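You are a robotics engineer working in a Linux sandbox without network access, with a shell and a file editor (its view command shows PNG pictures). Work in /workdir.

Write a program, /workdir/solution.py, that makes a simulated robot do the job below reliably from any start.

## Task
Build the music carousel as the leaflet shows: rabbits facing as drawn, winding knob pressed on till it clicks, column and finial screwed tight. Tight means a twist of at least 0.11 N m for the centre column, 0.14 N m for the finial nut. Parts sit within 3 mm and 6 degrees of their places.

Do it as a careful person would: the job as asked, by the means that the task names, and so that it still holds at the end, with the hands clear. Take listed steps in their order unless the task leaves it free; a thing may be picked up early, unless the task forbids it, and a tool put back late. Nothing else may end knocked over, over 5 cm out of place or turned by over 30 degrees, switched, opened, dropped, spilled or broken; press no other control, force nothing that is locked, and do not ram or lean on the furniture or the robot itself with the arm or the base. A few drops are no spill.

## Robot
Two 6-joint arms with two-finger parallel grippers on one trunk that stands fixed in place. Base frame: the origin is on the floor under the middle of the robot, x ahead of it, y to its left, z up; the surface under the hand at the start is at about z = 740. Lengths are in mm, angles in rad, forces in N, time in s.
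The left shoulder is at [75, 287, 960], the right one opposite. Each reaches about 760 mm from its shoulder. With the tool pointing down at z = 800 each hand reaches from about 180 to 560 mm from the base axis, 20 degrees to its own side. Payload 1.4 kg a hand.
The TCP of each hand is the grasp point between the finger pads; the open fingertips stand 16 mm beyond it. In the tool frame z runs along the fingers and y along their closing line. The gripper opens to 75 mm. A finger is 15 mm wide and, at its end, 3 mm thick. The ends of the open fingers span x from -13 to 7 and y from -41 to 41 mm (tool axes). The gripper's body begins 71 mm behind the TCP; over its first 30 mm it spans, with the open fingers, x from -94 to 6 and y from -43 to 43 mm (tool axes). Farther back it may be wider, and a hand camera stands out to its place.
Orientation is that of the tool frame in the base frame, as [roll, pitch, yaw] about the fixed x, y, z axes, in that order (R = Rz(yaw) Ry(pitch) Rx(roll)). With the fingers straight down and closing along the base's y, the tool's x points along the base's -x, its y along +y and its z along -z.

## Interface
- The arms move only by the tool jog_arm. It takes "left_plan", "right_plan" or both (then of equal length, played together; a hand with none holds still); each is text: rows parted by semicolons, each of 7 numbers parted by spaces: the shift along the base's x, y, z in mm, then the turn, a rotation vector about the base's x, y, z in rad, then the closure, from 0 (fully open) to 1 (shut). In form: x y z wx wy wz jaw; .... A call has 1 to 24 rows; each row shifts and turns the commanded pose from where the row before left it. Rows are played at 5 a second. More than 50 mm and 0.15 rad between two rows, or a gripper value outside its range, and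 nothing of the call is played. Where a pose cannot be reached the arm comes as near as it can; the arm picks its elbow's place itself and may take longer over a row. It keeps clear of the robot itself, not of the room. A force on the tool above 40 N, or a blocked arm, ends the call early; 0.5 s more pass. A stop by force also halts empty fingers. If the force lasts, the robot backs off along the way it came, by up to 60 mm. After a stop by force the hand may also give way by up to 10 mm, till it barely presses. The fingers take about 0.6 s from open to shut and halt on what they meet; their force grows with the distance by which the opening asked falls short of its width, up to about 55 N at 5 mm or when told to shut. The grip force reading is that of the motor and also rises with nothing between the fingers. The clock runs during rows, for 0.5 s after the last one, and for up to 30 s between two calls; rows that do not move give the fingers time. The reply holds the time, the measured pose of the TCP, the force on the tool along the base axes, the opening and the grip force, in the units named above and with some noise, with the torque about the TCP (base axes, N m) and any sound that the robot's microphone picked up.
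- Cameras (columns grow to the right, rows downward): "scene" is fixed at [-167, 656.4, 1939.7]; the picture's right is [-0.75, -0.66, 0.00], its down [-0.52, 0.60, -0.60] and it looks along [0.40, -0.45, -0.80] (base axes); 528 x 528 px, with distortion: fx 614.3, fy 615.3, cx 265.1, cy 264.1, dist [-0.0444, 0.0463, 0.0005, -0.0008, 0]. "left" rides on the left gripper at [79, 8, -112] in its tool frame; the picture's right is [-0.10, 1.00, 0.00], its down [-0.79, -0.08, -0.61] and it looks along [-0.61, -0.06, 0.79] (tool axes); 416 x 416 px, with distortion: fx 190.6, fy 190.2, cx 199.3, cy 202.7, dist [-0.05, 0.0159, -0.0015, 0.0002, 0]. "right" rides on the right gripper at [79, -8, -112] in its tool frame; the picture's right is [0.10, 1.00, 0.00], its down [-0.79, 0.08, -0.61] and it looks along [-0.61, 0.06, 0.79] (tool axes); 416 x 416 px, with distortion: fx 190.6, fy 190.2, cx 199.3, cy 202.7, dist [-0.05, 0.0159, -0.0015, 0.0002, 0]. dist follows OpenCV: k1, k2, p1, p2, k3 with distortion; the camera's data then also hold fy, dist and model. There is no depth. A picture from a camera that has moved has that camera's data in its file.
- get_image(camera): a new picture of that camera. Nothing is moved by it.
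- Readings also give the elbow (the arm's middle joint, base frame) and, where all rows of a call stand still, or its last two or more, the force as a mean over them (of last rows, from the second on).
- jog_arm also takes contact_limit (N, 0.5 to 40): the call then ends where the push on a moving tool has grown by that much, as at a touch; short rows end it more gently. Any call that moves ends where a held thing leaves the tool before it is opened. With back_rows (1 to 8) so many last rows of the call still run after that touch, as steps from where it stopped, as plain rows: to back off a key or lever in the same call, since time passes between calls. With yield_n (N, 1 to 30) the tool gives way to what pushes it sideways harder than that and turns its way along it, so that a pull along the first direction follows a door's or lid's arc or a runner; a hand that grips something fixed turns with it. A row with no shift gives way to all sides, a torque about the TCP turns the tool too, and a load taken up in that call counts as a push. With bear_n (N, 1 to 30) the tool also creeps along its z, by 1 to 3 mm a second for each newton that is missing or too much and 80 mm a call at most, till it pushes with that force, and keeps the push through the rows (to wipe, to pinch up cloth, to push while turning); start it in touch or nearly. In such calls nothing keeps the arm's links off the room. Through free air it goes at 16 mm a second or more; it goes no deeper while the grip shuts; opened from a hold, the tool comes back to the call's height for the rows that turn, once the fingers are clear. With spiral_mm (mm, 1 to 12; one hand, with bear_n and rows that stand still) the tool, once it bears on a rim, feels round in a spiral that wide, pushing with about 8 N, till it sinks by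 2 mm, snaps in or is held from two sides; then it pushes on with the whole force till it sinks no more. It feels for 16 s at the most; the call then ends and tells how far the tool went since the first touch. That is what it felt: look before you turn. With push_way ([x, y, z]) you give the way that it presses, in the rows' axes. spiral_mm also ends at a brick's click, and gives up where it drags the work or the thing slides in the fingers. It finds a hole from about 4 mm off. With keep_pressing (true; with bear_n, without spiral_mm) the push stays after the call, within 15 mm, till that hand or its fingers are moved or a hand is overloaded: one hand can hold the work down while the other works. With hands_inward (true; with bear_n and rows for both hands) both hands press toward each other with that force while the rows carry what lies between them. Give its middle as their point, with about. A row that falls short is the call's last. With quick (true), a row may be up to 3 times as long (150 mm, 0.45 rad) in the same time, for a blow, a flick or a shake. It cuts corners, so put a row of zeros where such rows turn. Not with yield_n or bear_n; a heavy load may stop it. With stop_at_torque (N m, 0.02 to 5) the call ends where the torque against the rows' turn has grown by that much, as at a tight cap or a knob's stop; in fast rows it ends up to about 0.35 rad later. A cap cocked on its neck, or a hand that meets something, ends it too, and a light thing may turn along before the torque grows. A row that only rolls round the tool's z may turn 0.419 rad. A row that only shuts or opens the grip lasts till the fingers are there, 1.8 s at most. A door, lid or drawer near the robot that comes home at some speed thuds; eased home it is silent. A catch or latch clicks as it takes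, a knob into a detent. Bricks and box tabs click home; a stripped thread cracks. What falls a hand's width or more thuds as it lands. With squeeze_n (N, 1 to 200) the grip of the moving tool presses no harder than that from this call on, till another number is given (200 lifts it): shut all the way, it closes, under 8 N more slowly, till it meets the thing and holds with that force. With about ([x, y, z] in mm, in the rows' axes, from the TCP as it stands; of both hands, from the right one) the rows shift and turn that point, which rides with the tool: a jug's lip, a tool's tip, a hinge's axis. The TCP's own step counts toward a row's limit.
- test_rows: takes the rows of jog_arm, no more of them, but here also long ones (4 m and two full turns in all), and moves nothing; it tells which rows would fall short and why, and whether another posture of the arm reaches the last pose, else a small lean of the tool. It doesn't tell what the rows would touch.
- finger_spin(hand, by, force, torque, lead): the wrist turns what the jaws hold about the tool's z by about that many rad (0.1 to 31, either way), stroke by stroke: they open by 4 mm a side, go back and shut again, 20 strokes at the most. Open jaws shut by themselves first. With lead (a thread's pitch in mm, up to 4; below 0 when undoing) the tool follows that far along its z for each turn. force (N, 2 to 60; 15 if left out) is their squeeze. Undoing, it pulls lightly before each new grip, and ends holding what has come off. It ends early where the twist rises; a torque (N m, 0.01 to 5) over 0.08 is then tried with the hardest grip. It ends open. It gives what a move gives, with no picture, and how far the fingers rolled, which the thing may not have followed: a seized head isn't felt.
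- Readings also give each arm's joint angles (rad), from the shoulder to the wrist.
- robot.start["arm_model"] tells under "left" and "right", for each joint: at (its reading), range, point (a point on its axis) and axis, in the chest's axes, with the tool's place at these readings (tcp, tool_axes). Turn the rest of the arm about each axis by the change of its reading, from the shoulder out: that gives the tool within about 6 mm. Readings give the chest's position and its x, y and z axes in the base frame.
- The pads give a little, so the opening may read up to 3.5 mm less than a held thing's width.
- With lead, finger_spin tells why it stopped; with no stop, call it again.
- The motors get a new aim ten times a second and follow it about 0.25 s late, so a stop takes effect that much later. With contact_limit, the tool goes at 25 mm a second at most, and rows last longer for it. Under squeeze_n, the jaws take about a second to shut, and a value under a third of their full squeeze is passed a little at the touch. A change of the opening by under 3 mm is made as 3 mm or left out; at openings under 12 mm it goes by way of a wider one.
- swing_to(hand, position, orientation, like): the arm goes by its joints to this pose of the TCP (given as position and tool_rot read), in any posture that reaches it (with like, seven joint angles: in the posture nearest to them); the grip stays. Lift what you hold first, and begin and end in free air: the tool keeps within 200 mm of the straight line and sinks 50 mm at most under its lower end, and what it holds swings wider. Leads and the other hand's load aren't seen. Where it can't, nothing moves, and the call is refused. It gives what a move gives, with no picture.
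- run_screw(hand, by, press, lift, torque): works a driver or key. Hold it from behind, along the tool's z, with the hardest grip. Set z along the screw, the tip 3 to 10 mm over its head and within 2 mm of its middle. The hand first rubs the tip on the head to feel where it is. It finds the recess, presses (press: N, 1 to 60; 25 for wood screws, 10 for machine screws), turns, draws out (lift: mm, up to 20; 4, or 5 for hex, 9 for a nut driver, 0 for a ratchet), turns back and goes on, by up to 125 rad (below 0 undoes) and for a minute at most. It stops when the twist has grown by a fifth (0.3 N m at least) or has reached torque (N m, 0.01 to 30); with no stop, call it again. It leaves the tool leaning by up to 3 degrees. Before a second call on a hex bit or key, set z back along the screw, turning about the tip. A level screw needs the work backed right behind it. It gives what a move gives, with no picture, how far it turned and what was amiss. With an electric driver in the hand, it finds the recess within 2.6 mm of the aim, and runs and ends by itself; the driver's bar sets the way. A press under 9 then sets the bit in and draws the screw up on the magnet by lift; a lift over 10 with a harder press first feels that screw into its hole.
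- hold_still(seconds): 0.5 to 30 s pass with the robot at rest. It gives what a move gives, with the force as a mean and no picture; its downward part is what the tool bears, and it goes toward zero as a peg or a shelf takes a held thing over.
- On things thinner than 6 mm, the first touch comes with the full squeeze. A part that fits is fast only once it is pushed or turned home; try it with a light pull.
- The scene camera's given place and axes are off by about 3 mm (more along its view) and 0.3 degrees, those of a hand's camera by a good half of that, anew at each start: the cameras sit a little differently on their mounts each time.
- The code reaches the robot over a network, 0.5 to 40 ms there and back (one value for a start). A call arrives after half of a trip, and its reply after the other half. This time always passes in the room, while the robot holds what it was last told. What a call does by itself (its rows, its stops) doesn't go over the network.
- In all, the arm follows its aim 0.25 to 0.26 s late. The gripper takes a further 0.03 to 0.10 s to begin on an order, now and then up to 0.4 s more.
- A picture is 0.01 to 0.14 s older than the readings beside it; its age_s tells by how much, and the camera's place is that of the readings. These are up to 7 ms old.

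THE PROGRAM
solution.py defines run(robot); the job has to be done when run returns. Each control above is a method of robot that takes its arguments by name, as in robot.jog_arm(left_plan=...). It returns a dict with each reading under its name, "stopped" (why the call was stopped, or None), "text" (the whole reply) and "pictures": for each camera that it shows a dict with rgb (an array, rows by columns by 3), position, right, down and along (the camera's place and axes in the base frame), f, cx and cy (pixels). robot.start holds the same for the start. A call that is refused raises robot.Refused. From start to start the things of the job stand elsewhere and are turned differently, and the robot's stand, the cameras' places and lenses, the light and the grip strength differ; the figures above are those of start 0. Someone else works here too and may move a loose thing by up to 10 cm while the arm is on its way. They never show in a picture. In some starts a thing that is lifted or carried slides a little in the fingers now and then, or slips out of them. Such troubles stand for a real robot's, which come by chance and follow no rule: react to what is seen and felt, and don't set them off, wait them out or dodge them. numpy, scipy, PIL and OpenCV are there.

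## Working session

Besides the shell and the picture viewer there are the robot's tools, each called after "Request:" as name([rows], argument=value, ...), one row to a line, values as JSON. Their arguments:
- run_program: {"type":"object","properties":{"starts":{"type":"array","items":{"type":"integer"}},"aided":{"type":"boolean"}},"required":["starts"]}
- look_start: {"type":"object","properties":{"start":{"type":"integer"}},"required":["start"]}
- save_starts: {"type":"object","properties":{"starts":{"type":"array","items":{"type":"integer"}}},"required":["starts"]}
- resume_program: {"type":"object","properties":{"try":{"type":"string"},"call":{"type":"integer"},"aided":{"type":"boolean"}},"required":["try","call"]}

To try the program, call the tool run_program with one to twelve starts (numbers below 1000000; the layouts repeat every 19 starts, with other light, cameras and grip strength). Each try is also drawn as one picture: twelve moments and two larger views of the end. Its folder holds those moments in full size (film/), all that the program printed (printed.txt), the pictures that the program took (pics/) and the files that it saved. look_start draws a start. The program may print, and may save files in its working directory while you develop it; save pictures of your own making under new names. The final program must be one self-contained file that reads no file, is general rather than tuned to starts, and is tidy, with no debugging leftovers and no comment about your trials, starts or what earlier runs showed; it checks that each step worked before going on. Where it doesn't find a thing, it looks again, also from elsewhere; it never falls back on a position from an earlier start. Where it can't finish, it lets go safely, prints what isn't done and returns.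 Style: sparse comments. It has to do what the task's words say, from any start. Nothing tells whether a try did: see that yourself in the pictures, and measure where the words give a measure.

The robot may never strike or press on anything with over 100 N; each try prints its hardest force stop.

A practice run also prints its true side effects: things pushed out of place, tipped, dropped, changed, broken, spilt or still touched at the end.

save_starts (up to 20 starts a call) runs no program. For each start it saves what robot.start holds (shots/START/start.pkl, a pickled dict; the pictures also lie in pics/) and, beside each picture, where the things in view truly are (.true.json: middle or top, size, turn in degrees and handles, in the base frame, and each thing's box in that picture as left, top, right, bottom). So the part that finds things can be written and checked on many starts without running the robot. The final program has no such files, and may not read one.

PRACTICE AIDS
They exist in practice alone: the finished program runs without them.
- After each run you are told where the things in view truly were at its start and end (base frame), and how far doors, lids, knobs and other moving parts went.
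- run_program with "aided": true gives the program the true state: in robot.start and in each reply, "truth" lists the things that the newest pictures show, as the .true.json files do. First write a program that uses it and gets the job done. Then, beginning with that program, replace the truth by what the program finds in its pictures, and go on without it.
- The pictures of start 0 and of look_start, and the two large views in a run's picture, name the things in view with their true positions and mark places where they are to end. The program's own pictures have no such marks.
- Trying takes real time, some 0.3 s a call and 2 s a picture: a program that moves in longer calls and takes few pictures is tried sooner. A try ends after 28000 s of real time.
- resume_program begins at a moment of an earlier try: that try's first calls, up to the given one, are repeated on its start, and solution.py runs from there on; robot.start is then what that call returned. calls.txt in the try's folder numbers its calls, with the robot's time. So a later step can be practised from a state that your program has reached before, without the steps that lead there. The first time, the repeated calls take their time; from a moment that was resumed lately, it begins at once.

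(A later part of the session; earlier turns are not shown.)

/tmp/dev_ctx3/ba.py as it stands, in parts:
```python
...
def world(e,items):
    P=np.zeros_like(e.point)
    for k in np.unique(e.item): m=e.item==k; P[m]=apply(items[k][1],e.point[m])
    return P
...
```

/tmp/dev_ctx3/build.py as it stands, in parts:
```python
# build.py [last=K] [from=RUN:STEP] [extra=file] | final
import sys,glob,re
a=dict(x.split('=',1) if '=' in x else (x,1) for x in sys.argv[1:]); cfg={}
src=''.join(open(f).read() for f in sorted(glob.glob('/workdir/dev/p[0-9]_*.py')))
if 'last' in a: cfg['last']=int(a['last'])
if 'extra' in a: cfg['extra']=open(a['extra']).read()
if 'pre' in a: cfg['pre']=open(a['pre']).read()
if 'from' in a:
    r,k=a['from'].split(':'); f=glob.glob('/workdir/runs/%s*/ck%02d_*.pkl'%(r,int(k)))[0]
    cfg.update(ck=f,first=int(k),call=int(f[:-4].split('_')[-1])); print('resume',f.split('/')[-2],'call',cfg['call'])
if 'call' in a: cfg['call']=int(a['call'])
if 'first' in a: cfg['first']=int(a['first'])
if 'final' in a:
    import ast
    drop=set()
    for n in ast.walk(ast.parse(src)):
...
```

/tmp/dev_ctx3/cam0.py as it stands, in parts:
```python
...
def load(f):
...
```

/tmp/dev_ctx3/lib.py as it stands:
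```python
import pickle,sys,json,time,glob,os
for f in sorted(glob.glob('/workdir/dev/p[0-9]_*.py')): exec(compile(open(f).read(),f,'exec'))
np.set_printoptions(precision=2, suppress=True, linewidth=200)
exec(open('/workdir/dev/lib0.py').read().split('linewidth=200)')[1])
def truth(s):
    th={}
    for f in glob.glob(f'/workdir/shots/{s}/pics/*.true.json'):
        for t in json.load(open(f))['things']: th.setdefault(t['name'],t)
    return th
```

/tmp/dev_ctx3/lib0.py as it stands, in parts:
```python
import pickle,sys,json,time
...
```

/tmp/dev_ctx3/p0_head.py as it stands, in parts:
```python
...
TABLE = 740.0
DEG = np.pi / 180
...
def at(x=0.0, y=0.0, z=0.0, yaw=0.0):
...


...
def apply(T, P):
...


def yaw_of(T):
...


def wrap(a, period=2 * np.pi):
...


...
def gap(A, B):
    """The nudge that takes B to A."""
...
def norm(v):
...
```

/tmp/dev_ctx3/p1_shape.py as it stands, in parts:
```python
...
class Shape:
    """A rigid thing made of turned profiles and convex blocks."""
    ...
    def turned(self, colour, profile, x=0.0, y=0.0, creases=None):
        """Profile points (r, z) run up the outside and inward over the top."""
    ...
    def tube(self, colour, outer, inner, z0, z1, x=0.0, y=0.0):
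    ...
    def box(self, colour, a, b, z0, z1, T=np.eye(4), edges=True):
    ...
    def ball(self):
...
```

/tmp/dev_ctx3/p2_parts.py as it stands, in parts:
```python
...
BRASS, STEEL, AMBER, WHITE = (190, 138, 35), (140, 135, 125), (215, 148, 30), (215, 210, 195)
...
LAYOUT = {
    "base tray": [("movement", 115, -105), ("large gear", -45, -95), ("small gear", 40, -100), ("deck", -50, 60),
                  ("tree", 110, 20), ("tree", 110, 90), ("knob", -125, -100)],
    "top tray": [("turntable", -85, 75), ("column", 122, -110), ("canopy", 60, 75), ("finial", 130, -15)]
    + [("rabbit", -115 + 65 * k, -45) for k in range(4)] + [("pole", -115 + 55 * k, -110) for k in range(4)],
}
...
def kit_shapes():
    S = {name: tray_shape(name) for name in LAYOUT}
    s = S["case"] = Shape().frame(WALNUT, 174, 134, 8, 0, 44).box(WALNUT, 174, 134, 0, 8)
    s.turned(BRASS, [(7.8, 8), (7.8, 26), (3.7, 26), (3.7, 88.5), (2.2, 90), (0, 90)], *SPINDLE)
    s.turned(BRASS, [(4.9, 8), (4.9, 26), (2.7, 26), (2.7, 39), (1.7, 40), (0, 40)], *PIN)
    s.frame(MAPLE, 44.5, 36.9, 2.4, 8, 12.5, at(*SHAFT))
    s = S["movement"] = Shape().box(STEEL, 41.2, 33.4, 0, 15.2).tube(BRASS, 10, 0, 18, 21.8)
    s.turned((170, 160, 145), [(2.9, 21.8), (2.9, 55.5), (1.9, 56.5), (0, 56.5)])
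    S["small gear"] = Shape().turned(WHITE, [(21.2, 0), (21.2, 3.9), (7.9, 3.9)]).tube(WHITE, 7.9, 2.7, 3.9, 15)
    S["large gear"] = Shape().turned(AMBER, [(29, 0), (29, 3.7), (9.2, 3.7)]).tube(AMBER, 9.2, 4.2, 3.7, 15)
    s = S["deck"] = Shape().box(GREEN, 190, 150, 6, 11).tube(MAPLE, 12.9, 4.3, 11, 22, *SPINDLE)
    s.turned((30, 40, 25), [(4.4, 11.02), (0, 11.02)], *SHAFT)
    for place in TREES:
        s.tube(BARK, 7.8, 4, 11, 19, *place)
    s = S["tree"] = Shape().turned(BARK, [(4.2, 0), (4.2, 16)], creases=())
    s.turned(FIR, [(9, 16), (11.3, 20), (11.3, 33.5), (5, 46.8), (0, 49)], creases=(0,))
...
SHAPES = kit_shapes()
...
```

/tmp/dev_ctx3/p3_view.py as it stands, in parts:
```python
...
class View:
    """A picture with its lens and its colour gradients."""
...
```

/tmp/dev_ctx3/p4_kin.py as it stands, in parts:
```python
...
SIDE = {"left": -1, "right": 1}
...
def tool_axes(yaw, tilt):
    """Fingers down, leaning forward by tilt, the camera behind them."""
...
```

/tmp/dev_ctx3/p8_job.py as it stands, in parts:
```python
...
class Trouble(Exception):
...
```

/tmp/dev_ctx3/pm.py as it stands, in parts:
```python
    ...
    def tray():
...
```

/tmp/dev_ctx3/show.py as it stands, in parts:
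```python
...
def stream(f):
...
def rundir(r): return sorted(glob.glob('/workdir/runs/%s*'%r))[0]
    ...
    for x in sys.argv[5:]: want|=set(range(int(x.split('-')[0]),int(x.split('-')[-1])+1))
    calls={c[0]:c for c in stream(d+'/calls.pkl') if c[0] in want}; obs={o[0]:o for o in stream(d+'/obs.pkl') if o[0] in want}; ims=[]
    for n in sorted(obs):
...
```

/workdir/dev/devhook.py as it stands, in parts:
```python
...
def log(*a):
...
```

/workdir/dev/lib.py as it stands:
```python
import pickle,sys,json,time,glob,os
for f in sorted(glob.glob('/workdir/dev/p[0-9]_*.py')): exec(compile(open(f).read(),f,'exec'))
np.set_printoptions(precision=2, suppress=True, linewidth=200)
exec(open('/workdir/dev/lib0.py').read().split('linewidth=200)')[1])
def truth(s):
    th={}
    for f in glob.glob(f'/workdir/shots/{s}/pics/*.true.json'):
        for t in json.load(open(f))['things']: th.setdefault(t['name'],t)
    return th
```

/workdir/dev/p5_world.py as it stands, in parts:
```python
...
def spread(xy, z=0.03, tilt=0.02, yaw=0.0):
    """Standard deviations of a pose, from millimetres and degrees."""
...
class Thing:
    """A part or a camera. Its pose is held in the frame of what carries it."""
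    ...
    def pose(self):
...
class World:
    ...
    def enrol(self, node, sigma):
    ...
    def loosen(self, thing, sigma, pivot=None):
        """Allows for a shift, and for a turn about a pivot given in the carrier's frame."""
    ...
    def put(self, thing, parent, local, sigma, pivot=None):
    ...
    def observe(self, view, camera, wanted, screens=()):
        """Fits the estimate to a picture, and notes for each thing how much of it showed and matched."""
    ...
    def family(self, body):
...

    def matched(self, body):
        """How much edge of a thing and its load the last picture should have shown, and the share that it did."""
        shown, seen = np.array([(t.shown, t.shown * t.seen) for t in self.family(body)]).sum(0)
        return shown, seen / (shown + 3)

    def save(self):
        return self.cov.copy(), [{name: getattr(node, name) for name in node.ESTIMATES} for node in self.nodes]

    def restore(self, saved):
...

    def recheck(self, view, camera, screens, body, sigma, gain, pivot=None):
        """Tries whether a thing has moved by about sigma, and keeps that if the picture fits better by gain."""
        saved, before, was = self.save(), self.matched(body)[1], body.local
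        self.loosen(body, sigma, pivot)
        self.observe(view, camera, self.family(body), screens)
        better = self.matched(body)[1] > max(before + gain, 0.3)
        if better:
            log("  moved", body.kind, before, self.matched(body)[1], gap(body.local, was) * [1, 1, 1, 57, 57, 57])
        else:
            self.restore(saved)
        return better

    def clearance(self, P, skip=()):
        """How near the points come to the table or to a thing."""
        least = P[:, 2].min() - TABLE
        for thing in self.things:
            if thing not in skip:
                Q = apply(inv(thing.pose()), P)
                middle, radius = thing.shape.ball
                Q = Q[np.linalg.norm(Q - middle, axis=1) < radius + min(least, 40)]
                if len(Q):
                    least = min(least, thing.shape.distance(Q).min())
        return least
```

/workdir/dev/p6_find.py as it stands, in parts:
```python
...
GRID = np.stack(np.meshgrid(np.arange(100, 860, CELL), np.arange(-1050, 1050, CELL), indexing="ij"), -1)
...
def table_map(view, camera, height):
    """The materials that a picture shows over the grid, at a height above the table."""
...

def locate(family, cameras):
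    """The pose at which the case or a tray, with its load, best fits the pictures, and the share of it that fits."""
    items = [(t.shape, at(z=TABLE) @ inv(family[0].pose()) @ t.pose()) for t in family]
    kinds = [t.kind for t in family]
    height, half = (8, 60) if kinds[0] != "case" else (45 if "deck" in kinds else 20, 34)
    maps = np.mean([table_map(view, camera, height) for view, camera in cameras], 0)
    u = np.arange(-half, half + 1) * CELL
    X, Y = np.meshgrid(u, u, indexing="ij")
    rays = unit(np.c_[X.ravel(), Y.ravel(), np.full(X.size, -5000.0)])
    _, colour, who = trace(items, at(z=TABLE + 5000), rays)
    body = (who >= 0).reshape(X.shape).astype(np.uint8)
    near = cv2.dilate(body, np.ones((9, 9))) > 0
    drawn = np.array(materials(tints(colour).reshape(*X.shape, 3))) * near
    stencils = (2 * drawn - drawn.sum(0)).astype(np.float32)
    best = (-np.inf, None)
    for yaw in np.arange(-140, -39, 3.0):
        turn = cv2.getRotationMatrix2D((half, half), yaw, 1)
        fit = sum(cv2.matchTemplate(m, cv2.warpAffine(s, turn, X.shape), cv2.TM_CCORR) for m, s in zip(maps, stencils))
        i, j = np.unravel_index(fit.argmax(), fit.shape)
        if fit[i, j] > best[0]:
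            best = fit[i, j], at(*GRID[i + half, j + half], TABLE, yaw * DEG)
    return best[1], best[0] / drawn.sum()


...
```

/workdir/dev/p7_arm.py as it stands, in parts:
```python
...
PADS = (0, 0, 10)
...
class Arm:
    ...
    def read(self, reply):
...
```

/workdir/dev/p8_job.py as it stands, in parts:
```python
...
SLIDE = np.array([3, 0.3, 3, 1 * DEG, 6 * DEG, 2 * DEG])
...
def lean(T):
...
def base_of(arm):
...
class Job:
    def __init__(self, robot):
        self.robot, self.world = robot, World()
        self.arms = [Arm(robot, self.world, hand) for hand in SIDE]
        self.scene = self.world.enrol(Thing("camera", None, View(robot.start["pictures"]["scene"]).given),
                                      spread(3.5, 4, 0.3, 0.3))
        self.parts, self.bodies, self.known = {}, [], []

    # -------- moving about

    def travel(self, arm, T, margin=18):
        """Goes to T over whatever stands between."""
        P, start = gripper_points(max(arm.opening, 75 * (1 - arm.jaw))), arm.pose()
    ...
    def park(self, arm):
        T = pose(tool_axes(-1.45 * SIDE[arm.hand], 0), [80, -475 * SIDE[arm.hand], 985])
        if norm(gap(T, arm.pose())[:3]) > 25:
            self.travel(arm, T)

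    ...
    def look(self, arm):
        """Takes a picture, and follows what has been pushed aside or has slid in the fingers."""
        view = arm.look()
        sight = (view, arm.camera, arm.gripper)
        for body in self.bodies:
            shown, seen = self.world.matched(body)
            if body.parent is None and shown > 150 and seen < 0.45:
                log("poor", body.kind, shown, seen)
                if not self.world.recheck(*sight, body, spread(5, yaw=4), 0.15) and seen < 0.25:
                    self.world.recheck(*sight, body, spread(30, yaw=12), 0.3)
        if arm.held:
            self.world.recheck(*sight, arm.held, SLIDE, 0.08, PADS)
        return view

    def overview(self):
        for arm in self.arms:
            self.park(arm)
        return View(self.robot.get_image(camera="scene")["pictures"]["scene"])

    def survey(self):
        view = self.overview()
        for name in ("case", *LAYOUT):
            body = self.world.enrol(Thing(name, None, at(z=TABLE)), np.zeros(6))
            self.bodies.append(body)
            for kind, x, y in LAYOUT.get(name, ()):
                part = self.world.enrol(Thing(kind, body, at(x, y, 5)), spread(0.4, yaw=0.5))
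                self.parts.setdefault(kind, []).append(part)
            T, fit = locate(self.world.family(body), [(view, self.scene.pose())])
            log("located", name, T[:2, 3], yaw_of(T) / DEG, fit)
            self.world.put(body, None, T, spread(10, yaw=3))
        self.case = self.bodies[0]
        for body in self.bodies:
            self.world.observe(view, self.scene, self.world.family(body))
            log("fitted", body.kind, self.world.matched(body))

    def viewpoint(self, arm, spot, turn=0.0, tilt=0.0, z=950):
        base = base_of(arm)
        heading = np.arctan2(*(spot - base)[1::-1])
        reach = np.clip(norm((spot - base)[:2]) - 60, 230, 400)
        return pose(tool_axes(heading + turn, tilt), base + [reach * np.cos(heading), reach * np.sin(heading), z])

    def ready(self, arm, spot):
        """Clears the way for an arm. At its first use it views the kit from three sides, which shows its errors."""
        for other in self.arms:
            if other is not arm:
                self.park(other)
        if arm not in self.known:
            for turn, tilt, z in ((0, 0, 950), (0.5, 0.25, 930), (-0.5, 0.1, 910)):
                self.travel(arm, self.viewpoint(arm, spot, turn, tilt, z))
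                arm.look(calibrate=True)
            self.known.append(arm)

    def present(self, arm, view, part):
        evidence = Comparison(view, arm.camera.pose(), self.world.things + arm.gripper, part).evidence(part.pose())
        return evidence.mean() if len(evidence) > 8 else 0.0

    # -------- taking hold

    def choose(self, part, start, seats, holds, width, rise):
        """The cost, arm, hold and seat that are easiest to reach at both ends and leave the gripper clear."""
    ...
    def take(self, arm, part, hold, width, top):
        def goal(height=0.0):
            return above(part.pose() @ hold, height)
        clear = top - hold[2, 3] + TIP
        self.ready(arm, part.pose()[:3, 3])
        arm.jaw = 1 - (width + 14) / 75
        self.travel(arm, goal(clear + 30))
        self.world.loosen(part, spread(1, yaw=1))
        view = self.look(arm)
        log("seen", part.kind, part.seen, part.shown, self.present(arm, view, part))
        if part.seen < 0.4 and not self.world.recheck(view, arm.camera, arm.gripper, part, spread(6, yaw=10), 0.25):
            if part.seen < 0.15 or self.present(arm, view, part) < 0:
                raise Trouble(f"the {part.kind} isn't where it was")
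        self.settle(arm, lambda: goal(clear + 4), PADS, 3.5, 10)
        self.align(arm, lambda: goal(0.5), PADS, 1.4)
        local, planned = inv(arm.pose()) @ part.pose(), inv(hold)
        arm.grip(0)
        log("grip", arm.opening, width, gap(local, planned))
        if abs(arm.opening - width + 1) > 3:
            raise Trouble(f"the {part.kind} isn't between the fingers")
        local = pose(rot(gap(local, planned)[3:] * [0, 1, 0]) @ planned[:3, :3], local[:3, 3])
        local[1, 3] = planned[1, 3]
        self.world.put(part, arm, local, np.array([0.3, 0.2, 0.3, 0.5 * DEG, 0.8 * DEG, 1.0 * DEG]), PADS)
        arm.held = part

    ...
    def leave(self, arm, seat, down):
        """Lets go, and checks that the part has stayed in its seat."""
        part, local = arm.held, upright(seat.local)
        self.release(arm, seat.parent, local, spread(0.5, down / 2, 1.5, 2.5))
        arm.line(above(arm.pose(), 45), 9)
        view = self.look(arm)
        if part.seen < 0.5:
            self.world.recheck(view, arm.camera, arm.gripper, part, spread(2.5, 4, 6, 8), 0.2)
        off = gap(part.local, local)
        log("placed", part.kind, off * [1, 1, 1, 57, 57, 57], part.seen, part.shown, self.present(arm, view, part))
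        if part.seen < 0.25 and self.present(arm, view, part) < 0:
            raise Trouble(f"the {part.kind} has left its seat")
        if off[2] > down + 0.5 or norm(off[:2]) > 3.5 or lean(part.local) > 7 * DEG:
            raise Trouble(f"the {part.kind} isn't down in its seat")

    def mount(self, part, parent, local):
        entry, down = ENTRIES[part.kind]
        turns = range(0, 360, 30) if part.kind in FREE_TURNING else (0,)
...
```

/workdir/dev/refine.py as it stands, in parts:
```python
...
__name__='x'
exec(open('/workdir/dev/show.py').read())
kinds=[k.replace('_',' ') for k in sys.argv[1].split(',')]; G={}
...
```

```bash
cd /workdir && cat > /tmp/f.py <<'E'
exec(open('/workdir/dev/lib.py').read())
ims=[]
for s in sorted(map(int,os.listdir('/workdir/shots')),key=lambda s:(s%19 in (8,12,13,16),s)):
    st=pickle.load(open(f'/workdir/shots/{s}/start.pkl','rb'))
    views=[View(p) for p in st['pictures'].values()]
    m=np.max([table_map(v,v.given,0).sum(0) for v in views],0)
    rows=(GRID[:,0,0]>220)&(GRID[:,0,0]<560); res=[]
    for thr,sh in ((0.5,0.2),(0.8,0.3)):
        share=(m[rows]>thr).mean(0); ys=GRID[0,:,1][share>sh]
        res.append((int(ys.min()),int(ys.max())))
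    print(s,s%19,res, np.round(m[rows][:,(GRID[0,:,1]>480)&(GRID[0,:,1]<600)].mean(),2))
E
python /tmp/f.py
```

```text
0 0 [(-794, 730), (-570, 714)] 0.86
1 1 [(-522, 918), (-522, 746)] 0.74
2 2 [(-578, 922), (-566, 814)] 0.59
3 3 [(-590, 782), (-586, 778)] 0.88
4 4 [(-574, 802), (-574, 594)] 0.75
5 5 [(-590, 794), (-582, 790)] 0.56
6 6 [(-738, 798), (-578, 794)] 0.4
7 7 [(-818, 802), (-578, 802)] 0.86
9 9 [(-878, 818), (-594, 786)] 0.98
10 10 [(-586, 798), (-582, 794)] 0.93
11 11 [(-566, 758), (-562, 754)] 0.79
14 14 [(-602, 794), (-582, 790)] 0.92
15 15 [(-578, 586), (-574, 570)] 0.61
17 17 [(-586, 854), (-586, 762)] 0.86
18 18 [(-586, 782), (-582, 782)] 0.86
100 5 [(-590, 790), (-586, 786)] 0.18
101 6 [(-586, 814), (-582, 810)] 0.91
102 7 [(-842, 778), (-582, 778)] 0.86
104 9 [(-578, 722), (-574, 546)] 0.34
105 10 [(-590, 730), (-582, 526)] 0.29
106 11 [(-870, 758), (-610, 754)] 0.93
109 14 [(-602, 786), (-598, 778)] 0.9
110 15 [(-1050, 790), (-606, 786)] 0.85
112 17 [(-586, 822), (-582, 794)] 0.12
113 18 [(-954, 786), (-802, 782)] 0.86
114 0 [(-762, 734), (-578, 722)] 0.87
115 1 [(-838, 794), (-538, 782)] 0.88
116 2 [(-590, 850), (-586, 518)] 0.31
117 3 [(-578, 582), (-578, 570)] 0.57
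118 4 [(-842, 850), (-582, 786)] 0.93
8 8 [(-930, 446), (-926, 430)] 0.15
12 12 [(-1022, 438), (-942, 434)] 0.19
13 13 [(-922, 438), (-922, 438)] 0.11
16 16 [(-914, 466), (-914, 390)] 0.1
27 8 [(-934, 454), (-930, 438)] 0.1
31 12 [(-942, 442), (-942, 434)] 0.12
32 13 [(-934, 378), (-930, 354)] 0.01
35 16 [(-922, 438), (-922, 422)] 0.06
46 8 [(-930, 502), (-926, 458)] 0.2
50 12 [(-946, 438), (-942, 434)] 0.12
51 13 [(-934, 414), (-930, 394)] 0.0
54 16 [(-926, 398), (-926, 390)] 0.15
65 8 [(-930, 470), (-926, 450)] 0.09
69 12 [(-946, 374), (-942, 370)] 0.08
70 13 [(-930, 434), (-926, 430)] 0.13
73 16 [(-926, 390), (-922, 386)] 0.03
84 8 [(-1002, 626), (-926, 462)] 0.37
88 12 [(-946, 450), (-942, 446)] 0.15
89 13 [(-926, 430), (-926, 430)] 0.18
92 16 [(-926, 394), (-926, 386)] 0.16
103 8 [(-934, 450), (-930, 442)] 0.13
107 12 [(-938, 426), (-938, 418)] 0.2
108 13 [(-922, 446), (-918, 442)] 0.07
111 16 [(-930, 394), (-926, 390)] 0.0
```

```bash
cd /workdir && cat > /tmp/g.py <<'E'
exec(open('/workdir/dev/lib.py').read())
def fam(name):
    b=Thing(name,None,at(z=TABLE)); return [b]+[Thing(k,b,at(x,y,5)) for k,x,y in LAYOUT.get(name,())]
ref={}
for s in sorted(map(int,os.listdir('/workdir/shots')),key=lambda s:(s%19,s)):
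    st=pickle.load(open(f'/workdir/shots/{s}/start.pkl','rb'))
    views=[View(p) for p in st['pictures'].values()]; th=truth(s); out=[]; t0=time.time()
    for name,key in (('case','music box case'),('base tray','carousel deck'),('top tray','carousel turntable')):
        T,fit=locate(fam(name),[(v,v.given) for v in views])
        p=apply(T,{'case':(0,0,0),'base tray':(-50,60,0),'top tray':(-85,75,0)}[name])
        t=th.get(key) or ref.get((s%19,key)); ref[s%19,key]=t
        out.append('%s err %3.0f %3.0f fit %.2f'%(name,norm(p[:2]-t['centre'][:2]),wrap(yaw_of(T)/DEG-t['yaw'],360),fit) if t else 'n/a')
    print(s,s%19,' | '.join(out),'%.1f'%(time.time()-t0))
E
python /tmp/g.py
```

```text
0 0 case err  14   5 fit 0.46 | base tray err  11  -1 fit 0.31 | top tray err   9  -1 fit 0.24 1.2
114 0 case err  21   2 fit 0.33 | base tray err   3  -1 fit 0.29 | top tray err   6  -1 fit 0.27 1.2
1 1 case err  14   0 fit 0.27 | base tray err   9   0 fit 0.21 | top tray err  29   1 fit 0.23 1.2
115 1 case err  13   0 fit 0.41 | base tray err   4   0 fit 0.31 | top tray err  24   4 fit 0.26 1.2
2 2 case err   9   5 fit 0.30 | base tray err  19   2 fit 0.25 | top tray err  11   0 fit 0.22 1.1
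116 2 case err  16   5 fit 0.37 | base tray err  31   2 fit 0.26 | top tray err  16   3 fit 0.23 1.2
3 3 case err   4  -1 fit 0.34 | base tray err   8   0 fit 0.34 | top tray err  12  -2 fit 0.14 1.2
117 3 case err   8  -1 fit 0.42 | base tray err   7   0 fit 0.30 | top tray err   8   1 fit 0.15 1.1
4 4 case err  29  -5 fit 0.33 | base tray err   3  -1 fit 0.23 | top tray err  20   2 fit 0.26 1.1
118 4 case err  13  -2 fit 0.38 | base tray err   7  -1 fit 0.31 | top tray err  10  -1 fit 0.25 1.2
5 5 case err  20  -1 fit 0.33 | base tray err  41  -5 fit 0.23 | top tray err   5   0 fit 0.21 1.2
100 5 case err  11  -4 fit 0.38 | base tray err  36  -5 fit 0.30 | top tray err  10   0 fit 0.26 1.2
6 6 case err   8   1 fit 0.39 | base tray err   9  -2 fit 0.26 | top tray err   6   1 fit 0.31 1.2
101 6 case err  14   1 fit 0.34 | base tray err   5  -2 fit 0.26 | top tray err   2   1 fit 0.21 1.2
7 7 case err  15   0 fit 0.42 | base tray err   1   0 fit 0.25 | top tray err  10   2 fit 0.25 1.2
102 7 case err  16   0 fit 0.46 | base tray err   9   0 fit 0.30 | top tray err   7   2 fit 0.35 1.2
8 8 case err  19   0 fit 0.32 | base tray err   8   0 fit 0.29 | top tray err   6  -1 fit 0.25 1.2
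27 8 case err   8   0 fit 0.29 | base tray err   4   0 fit 0.24 | top tray err   6  -1 fit 0.20 1.2
46 8 case err  15   0 fit 0.36 | base tray err   3   0 fit 0.29 | top tray err   2  -1 fit 0.24 1.2
65 8 case err  13   3 fit 0.26 | base tray err  13  -3 fit 0.30 | top tray err   1  -1 fit 0.25 1.1
84 8 case err  18   0 fit 0.31 | base tray err   3   0 fit 0.27 | top tray err   5  -1 fit 0.18 1.2
103 8 case err  14   0 fit 0.33 | base tray err  11   0 fit 0.29 | top tray err   5  -1 fit 0.24 1.2
9 9 case err  12  -3 fit 0.39 | base tray err  13  -1 fit 0.22 | top tray err   7   0 fit 0.15 1.2
104 9 case err  12   0 fit 0.36 | base tray err  17  -4 fit 0.26 | top tray err  21   0 fit 0.17 1.2
10 10 case err  23  -2 fit 0.27 | base tray err   5   0 fit 0.37 | top tray err   6  -2 fit 0.24 1.2
105 10 case err  21   1 fit 0.41 | base tray err  13   0 fit 0.35 | top tray err  10  -2 fit 0.29 1.2
11 11 case err   6   1 fit 0.35 | base tray err  21   4 fit 0.22 | top tray err  10  -2 fit 0.16 1.2
106 11 case err   5  -2 fit 0.35 | base tray err   2   1 fit 0.22 | top tray err   1   1 fit 0.20 1.2
12 12 case err  19   3 fit 0.35 | base tray err  20   4 fit 0.23 | top tray err   3   1 fit 0.14 1.2
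31 12 case err  14   3 fit 0.34 | base tray err  15   4 fit 0.27 | top tray err   2   1 fit 0.20 1.1
50 12 case err  15  12 fit 0.26 | base tray err  24   7 fit 0.27 | top tray err   3   1 fit 0.21 1.2
69 12 case err  21   0 fit 0.32 | base tray err  20   7 fit 0.25 | top tray err   3   1 fit 0.20 1.1
88 12 case err  14   3 fit 0.34 | base tray err  15   4 fit 0.22 | top tray err   4   1 fit 0.18 1.1
107 12 case err  18   3 fit 0.34 | base tray err  18   4 fit 0.28 | top tray err   2   1 fit 0.22 1.2
13 13 case err  38   2 fit 0.29 | base tray err   8  -1 fit 0.36 | top tray err   3   0 fit 0.25 1.2
32 13 case err  10  -1 fit 0.45 | base tray err  19   2 fit 0.25 | top tray err   3   0 fit 0.25 1.2
51 13 case err   9  -1 fit 0.34 | base tray err   7  -1 fit 0.29 | top tray err   4   0 fit 0.25 1.2
70 13 case err  16  -1 fit 0.29 | base tray err   7  -1 fit 0.40 | top tray err   3   0 fit 0.29 1.2
89 13 case err  16  -1 fit 0.29 | base tray err  10  -1 fit 0.34 | top tray err   3   0 fit 0.25 1.2
108 13 case err  37   2 fit 0.25 | base tray err  11  -1 fit 0.40 | top tray err   6   0 fit 0.29 1.2
14 14 case err  18   6 fit 0.34 | base tray err   9  -1 fit 0.45 | top tray err   2   2 fit 0.25 1.2
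109 14 case err  17   0 fit 0.47 | base tray err   6  -1 fit 0.42 | top tray err   5   2 fit 0.17 1.2
15 15 case err  20   1 fit 0.37 | base tray err  42   7 fit 0.16 | top tray err   8  -2 fit 0.26 1.2
110 15 case err  22   1 fit 0.36 | base tray err   8   1 fit 0.23 | top tray err   2   1 fit 0.15 1.2
16 16 case err  11  16 fit 0.29 | base tray err  34  -2 fit 0.16 | top tray err   9  -1 fit 0.17 1.2
35 16 case err  12  13 fit 0.27 | base tray err   5   1 fit 0.27 | top tray err   7  -1 fit 0.22 1.2
54 16 case err  17   1 fit 0.36 | base tray err   7   1 fit 0.30 | top tray err   4  -2 fit 0.22 1.2
73 16 case err  15  13 fit 0.27 | base tray err  30  -2 fit 0.17 | top tray err   2  -2 fit 0.20 1.2
92 16 case err  15   1 fit 0.34 | base tray err   9   1 fit 0.27 | top tray err   2  -1 fit 0.16 1.1
111 16 case err   5   1 fit 0.31 | base tray err   6   1 fit 0.24 | top tray err   2  -2 fit 0.19 1.1
17 17 case err  11   2 fit 0.47 | base tray err   3   1 fit 0.19 | top tray err   3   0 fit 0.17 1.1
112 17 case err  21   8 fit 0.36 | base tray err  21  -2 fit 0.18 | top tray err   3   0 fit 0.12 1.1
18 18 case err  41   1 fit 0.28 | base tray err   7   1 fit 0.27 | top tray err   5   0 fit 0.15 1.2
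113 18 case err  22   1 fit 0.37 | base tray err   5  -2 fit 0.24 | top tray err   8   0 fit 0.15 1.2
```

```bash
cd /workdir && cat > dev/tr.py <<'E'
# tr.py RUN word a-b : truth against the estimate for things whose name holds the word
__name__='x'
exec(open('/workdir/dev/show.py').read())
d=rundir(sys.argv[1]); words=sys.argv[2].split(','); a,b=map(int,sys.argv[3].split('-'))
obs={o[0]:o for o in stream(d+'/obs.pkl') if a<=o[0]<=b}
for c in stream(d+'/calls.pkl'):
    if c[0] in obs and c[3].get('truth'):
        tr=c[3]['truth']; tr=tr['things'] if isinstance(tr,dict) else tr
        for w in words:
            for t in tr:
                if w.replace('_',' ') in t['name']:
                    E=[(k,T,s) for k,T,s,_ in obs[c[0]][4]['things'] if w.replace('_',' ') in k]
                    k,T,s=min(E,key=lambda e:norm(apply(e[1],SHAPES[e[0]].ball[0])-t['centre']))
                    print(c[0],t['name'],np.round(t['centre']).astype(int),'yaw',t.get('yaw'),'tilt',t.get('tilt'),'| est-true',apply(T,SHAPES[k].ball[0])-t['centre'],'yaw %.1f tilt %.1f seen %.2f'%(yaw_of(T)/DEG,lean(T)/DEG,s))
E
python dev/tr.py 021_start3 movement 28-56; python dev/tr.py 021_start5 movement 28-50;  python dev/tr.py 021_start3 large 56-75; python dev/show.py 021_start3 3 3 1 33 36 38 46 51 55
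```

```text
28 clockwork movement [381 210 773] yaw -83.0 tilt 0 | est-true [10.42 -1.85  0.23] yaw -83.4 tilt 0.0 seen 0.64
30 clockwork movement [381 210 773] yaw -83.0 tilt 0 | est-true [10.85 -3.27  0.25] yaw -83.5 tilt 0.0 seen 0.59
33 clockwork movement [381 210 773] yaw -83.0 tilt 0 | est-true [10.52 -3.23  0.26] yaw -83.3 tilt 0.0 seen 0.61
36 clockwork movement [381 210 794] yaw -83.0 tilt 0 | est-true [10.28 -3.07 -0.74] yaw -83.8 tilt 1.5 seen 0.66
38 clockwork movement [314  42 802] yaw -86.0 tilt 1 | est-true [ 9.93 -2.33 -5.21] yaw -87.0 tilt 10.4 seen 0.80
42 clockwork movement [313  41 790] yaw -86.0 tilt 11 | est-true [ 9.5  -3.4  -7.88] yaw -86.7 tilt 0.3 seen 0.79
46 clockwork movement [312  43 789] yaw -86.0 tilt 12 | est-true [ 9.19 -2.65 -4.17] yaw -86.7 tilt 4.9 seen 0.66
49 clockwork movement [313  42 791] yaw -86.0 tilt 12 | est-true [ 8.41 -2.99 -4.47] yaw -86.8 tilt 5.8 seen 0.68
51 clockwork movement [312  43 782] yaw -86.0 tilt 12 | est-true [ 9.45 -4.22 -5.05] yaw -85.9 tilt 5.2 seen 0.65
55 clockwork movement [313  43 781] yaw -87.0 tilt 12 | est-true [ 8.21 -2.8  -6.18] yaw -85.9 tilt 1.9 seen 0.60
28 clockwork movement [387 236 773] yaw -93.0 tilt 0 | est-true [-11.67  -2.55   0.24] yaw -93.5 tilt 0.0 seen 0.69
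31 clockwork movement [387 236 773] yaw -93.0 tilt 0 | est-true [-12.    -2.43   0.25] yaw -93.2 tilt 0.0 seen 0.52
34 clockwork movement [387 236 792] yaw -94.0 tilt 0 | est-true [-12.02  -2.21  -2.46] yaw -94.3 tilt 6.5 seen 0.81
36 clockwork movement [347  52 807] yaw -87.0 tilt 6 | est-true [-12.73  -2.14  -4.91] yaw -84.9 tilt 6.2 seen 0.77
39 clockwork movement [342  51 787] yaw -86.0 tilt 7 | est-true [-12.55  -1.8   -4.06] yaw -84.9 tilt 6.8 seen 0.80
42 clockwork movement [343  51 788] yaw -89.0 tilt 14 | est-true [-13.03  -2.04  -5.23] yaw -87.3 tilt 1.2 seen 0.75
44 clockwork movement [343  51 781] yaw -89.0 tilt 13 | est-true [-13.15  -1.48  -3.87] yaw -87.3 tilt 0.9 seen 0.79
48 clockwork movement [343  51 781] yaw -89.0 tilt 12 | est-true [-13.1   -1.99  -5.01] yaw -88.1 tilt 1.0 seen 0.75
50 clockwork movement [343  51 781] yaw -89.0 tilt 12 | est-true [-13.56  -2.02  -5.01] yaw -88.1 tilt 1.0 seen 0.00
57 large gear [372 370 752] yaw -83.0 tilt 0 | est-true [10.47 -3.18  0.55] yaw -83.3 tilt 0.0 seen 0.77
60 large gear [372 370 752] yaw -83.0 tilt 0 | est-true [10.45 -3.19  0.55] yaw -83.3 tilt 0.0 seen 0.67
63 large gear [372 369 775] yaw -83.0 tilt 0 | est-true [10.81 -2.65 -0.02] yaw -83.7 tilt 1.4 seen 0.75
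65 large gear [348 -33 854] yaw -85.0 tilt 2 | est-true [ 7.16 -3.34  1.48] yaw -86.5 tilt 1.3 seen 0.55
67 large gear [346 -34 841] yaw -86.0 tilt 2 | est-true [ 7.7  -2.79  1.64] yaw -87.6 tilt 0.2 seen 0.54
70 large gear [346 -34 774] yaw -86.0 tilt 2 | est-true [ 7.29 -3.    1.65] yaw -86.9 tilt 1.0 seen 0.59
74 large gear [347 -35 773] yaw -86.0 tilt 0 | est-true [ 6.87 -2.34  3.07] yaw -86.7 tilt 1.5 seen 0.64
[33, 36, 38, 46, 51, 55]
```

View /workdir/v/a.png

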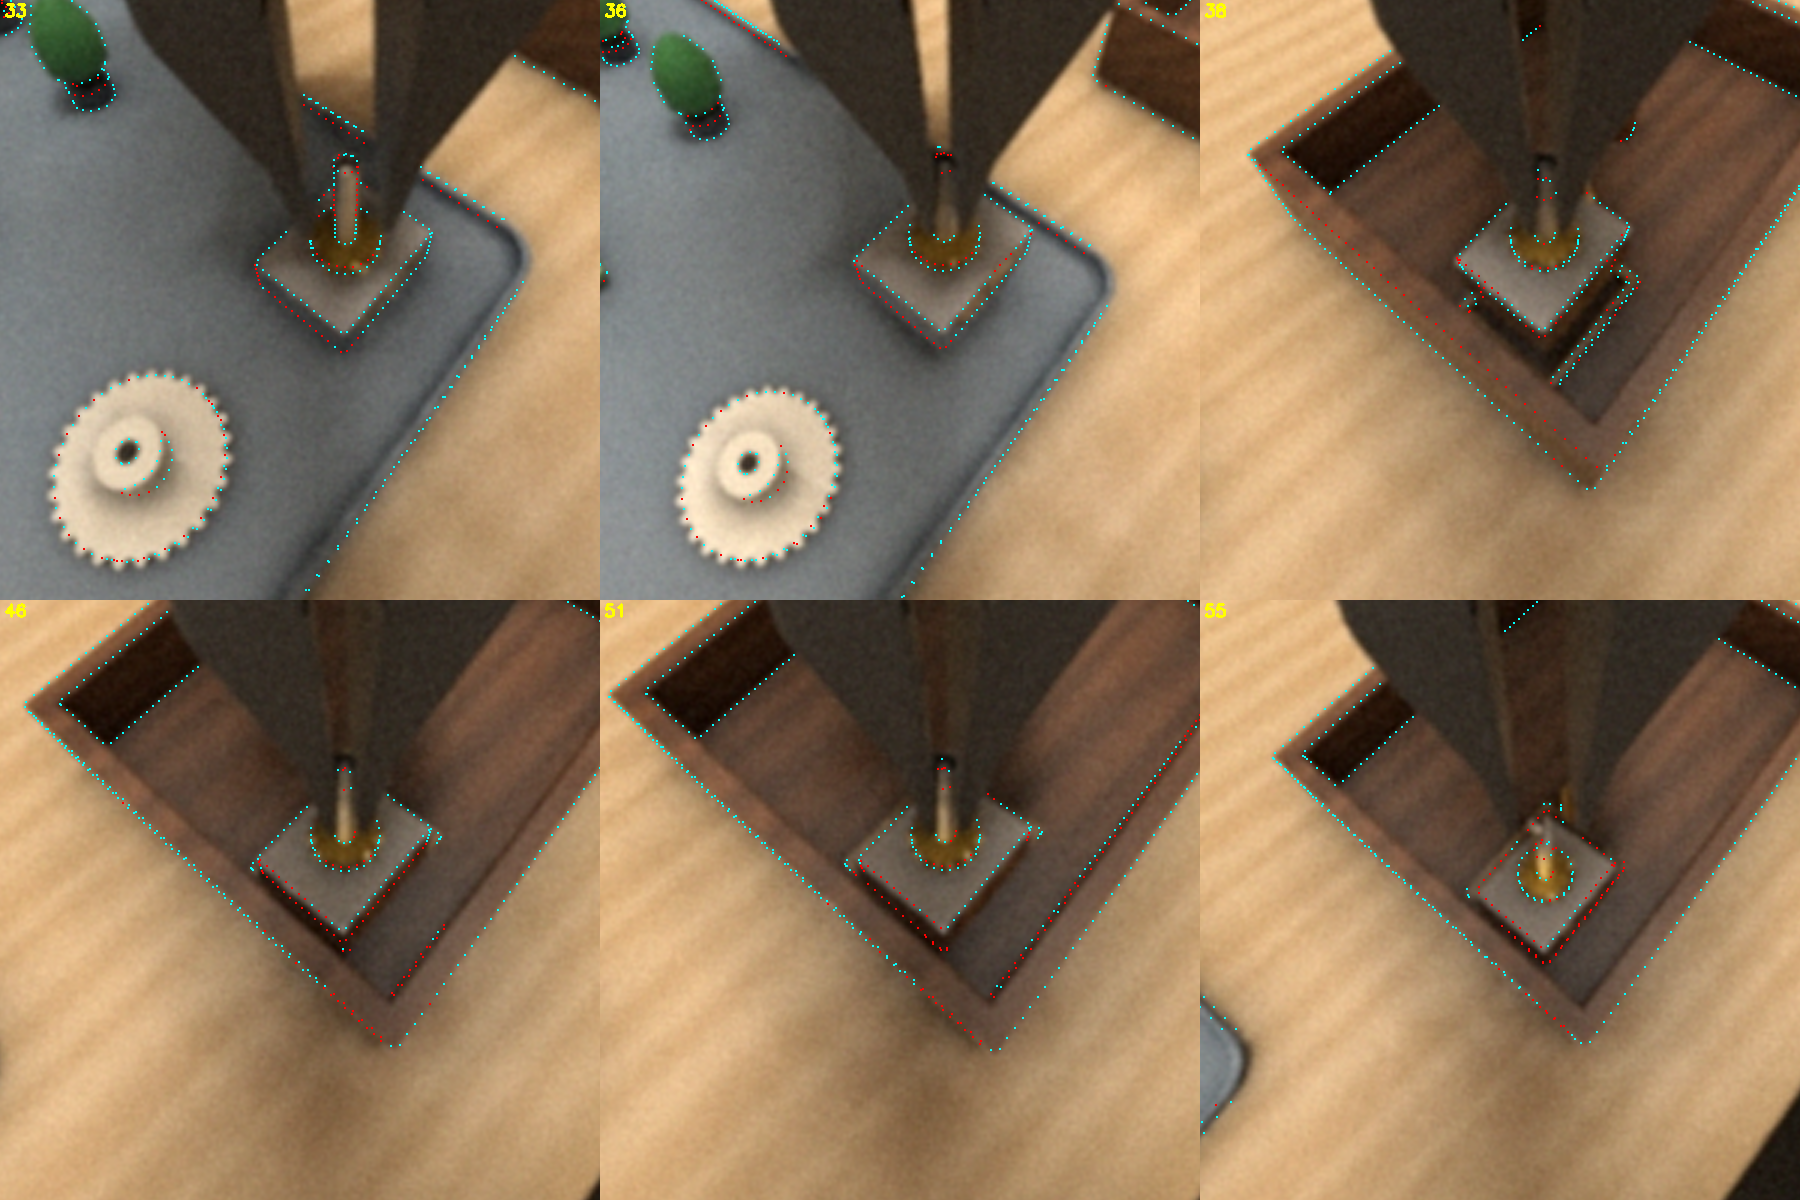

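```bash
cd /workdir && python - <<'E'
f='dev/p2_parts.py'; s=open(f).read()
s=s.replace('''Shape().box(STEEL, 41.2, 33.4, 0, 15.2).tube(BRASS, 10, 0, 18, 21.8)
    s.turned(''','''Shape().box((85, 80, 75), 41.2, 33.4, 0, 15.2).box(STEEL, 41.1, 33.3, 15, 15.25, edges=False)
    s.tube(BRASS, 10, 0, 18, 21.8).turned(''')
open(f,'w').write(s)

f='dev/p5_world.py'; s=open(f).read()
a=s.index('    def matched(self, body):'); b=s.index('    def save(self):')
s=s[:a]+'''    def matched(self, body):
        """How much edge of a thing and its load the last picture should have shown, and how much it did."""
        return np.array([(t.shown, t.shown * t.seen) for t in self.family(body)]).sum(0)

'''+s[b:]
a=s.index('    def recheck('); b=s.index('    def clearance(')
s=s[:a]+'''    def recheck(self, view, camera, screens, body, sigma, gain, pivot=None):
        """Tries whether a thing has moved by about sigma, and keeps that if gain times as much of it then fits."""
        saved, before, was = self.save(), self.matched(body)[1], body.local
        self.loosen(body, sigma, pivot)
        self.observe(view, camera, self.family(body), screens)
        shown, seen = self.matched(body)
        better = seen > max(gain * before + 2, 0.35 * shown)
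        log("  moved" if better else "  stays", body.kind, before, seen, shown, gap(body.local, was) * [1, 1, 1, 57, 57, 57])
        if not better:
            self.restore(saved)
        return better

'''+s[b:]
open(f,'w').write(s)

f='dev/p6_find.py'; s=open(f).read()
s=s.replace('''def locate(family, cameras):''','''def table_ends(cameras):
    """How far to each side the table is seen to reach. Beyond that there may be a wall."""
    shown = np.max([table_map(view, camera, 0).sum(0) for view, camera in cameras], 0)
    near = (GRID[:, 0, 0] > 220) & (GRID[:, 0, 0] < 560)
    ys = np.r_[0, GRID[0, :, 1][(shown[near] > 0.8).mean(0) > 0.3]]
    return {"left": ys.max(), "right": -ys.min()}


def locate(family, cameras):''')
s=s.replace('''best fits the pictures, and the share of it that fits."""''','''best fits the pictures."""''').replace("    return best[1], best[0] / drawn.sum()\n","    return best[1]\n")
open(f,'w').write(s)

f='dev/p8_job.py'; s=open(f).read()
s=s.replace('''        self.parts, self.bodies, self.known = {}, [], []
''','''        self.parts, self.bodies, self.known = {}, [], []
        self.ends = table_ends(self.first_views())

    def first_views(self):
        return [(view, view.given) for view in map(View, self.robot.start["pictures"].values())]
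''')
s=s.replace('''        T = pose(tool_axes(-1.45 * SIDE[arm.hand], 0), [80, -475 * SIDE[arm.hand], 985])
''','''        """Draws an arm in and turns it aside, but not past the table's end."""
        fits = [a for a in np.arange(0, 1.5, 0.05) if 285 * np.sin(a) + 48 * np.cos(a) < self.ends[arm.hand] - 340]
        heading = -SIDE[arm.hand] * max(fits, default=0)
        T = pose(tool_axes(heading, 0), base_of(arm) + [175 * np.cos(heading), 175 * np.sin(heading), 985])
''')
a=s.index('        for body in self.bodies:\n            shown, seen'); b=s.index('    def overview')
s=s[:a]+'''        for body in self.bodies:
            shown, seen = self.world.matched(body)
            if body.parent is None and shown > 150 and seen < 0.45 * shown:
                log("poor", body.kind, shown, seen)
                if not self.world.recheck(*sight, body, spread(5, yaw=4), 1.4) and seen < 0.25 * shown:
                    self.world.recheck(*sight, body, spread(30, yaw=12), 2)
        if arm.held:
            self.world.recheck(*sight, arm.held, SLIDE, 1.35, PADS)
        return view

'''+s[b:]
a=s.index('    def survey'); b=s.index('    def viewpoint')
s=s[:a]+'''    def survey(self):
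        for name in ("case", *LAYOUT):
            body = self.world.enrol(Thing(name, None, at(z=TABLE)), np.zeros(6))
            self.bodies.append(body)
            for kind, x, y in LAYOUT.get(name, ()):
                part = self.world.enrol(Thing(kind, body, at(x, y, 5)), spread(0.4, yaw=0.5))
                self.parts.setdefault(kind, []).append(part)
        self.case = self.bodies[0]
        log("ends", self.ends)
        view = self.overview()
        for body in self.bodies:
            self.find(body, view, self.first_views())

    def fits(self, body, view, camera, screens, cameras, sigma):
        """Whether a picture bears out where the pictures of cameras put the case or a tray."""
        saved = self.world.save()
        self.world.put(body, None, locate(self.world.family(body), cameras), sigma)
        self.world.observe(view, camera, self.world.family(body), screens)
        shown, seen = self.world.matched(body)
        log("located", body.kind, body.local[:2, 3], yaw_of(body.local) / DEG, shown, seen)
        if seen > 0.55 * shown + 10:
            return True
        self.world.restore(saved)
        return False

    def find(self, body, view, others):
        """Finds the case or a tray in the scene camera's picture, or else looks for it with the hands."""
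        scene = [(view, self.scene.pose())]
        if (self.fits(body, view, self.scene, (), scene, spread(10, yaw=3))
                or self.fits(body, view, self.scene, (), scene + others, spread(20, yaw=7))):
            return
        guess = locate(self.world.family(body), scene + others)[:3, 3]
        for spot in (guess, *([500, y, TABLE] for y in (0, -300, 300, -600))):
            arm = min(self.arms, key=lambda a: norm((spot - base_of(a))[:2]))
            if abs(spot[1]) < self.ends[arm.hand] - 150:
                self.ready(arm, spot)
                self.travel(arm, self.viewpoint(arm, spot, 0, 0.3, 1000))
                view = arm.look()
                if self.fits(body, view, arm.camera, arm.gripper, [(view, arm.camera.pose())], spread(14, yaw=5)):
                    return
        raise Trouble(f"the {body.kind} can't be found")

'''+s[b:]
s=s.replace("spread(6, yaw=10), 0.25):","spread(6, yaw=10), 1.6):").replace("spread(2.5, 4, 6, 8), 0.2)","spread(2.5, 4, 6, 8), 1.4)")
s=s.replace('''            raise Trouble(f"the {part.kind} isn't down in its seat")
''','''            raise Trouble(f"the {part.kind} isn't down in its seat")
        self.world.put(part, seat.parent, local, spread(0.5, 0.4, 1.5 if part.kind == "pole" else 0.5, 2.5))
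        self.world.observe(view, arm.camera, [part], arm.gripper)
''')
open(f,'w').write(s)
E
python dev/build.py
```

```text
(no output)
```

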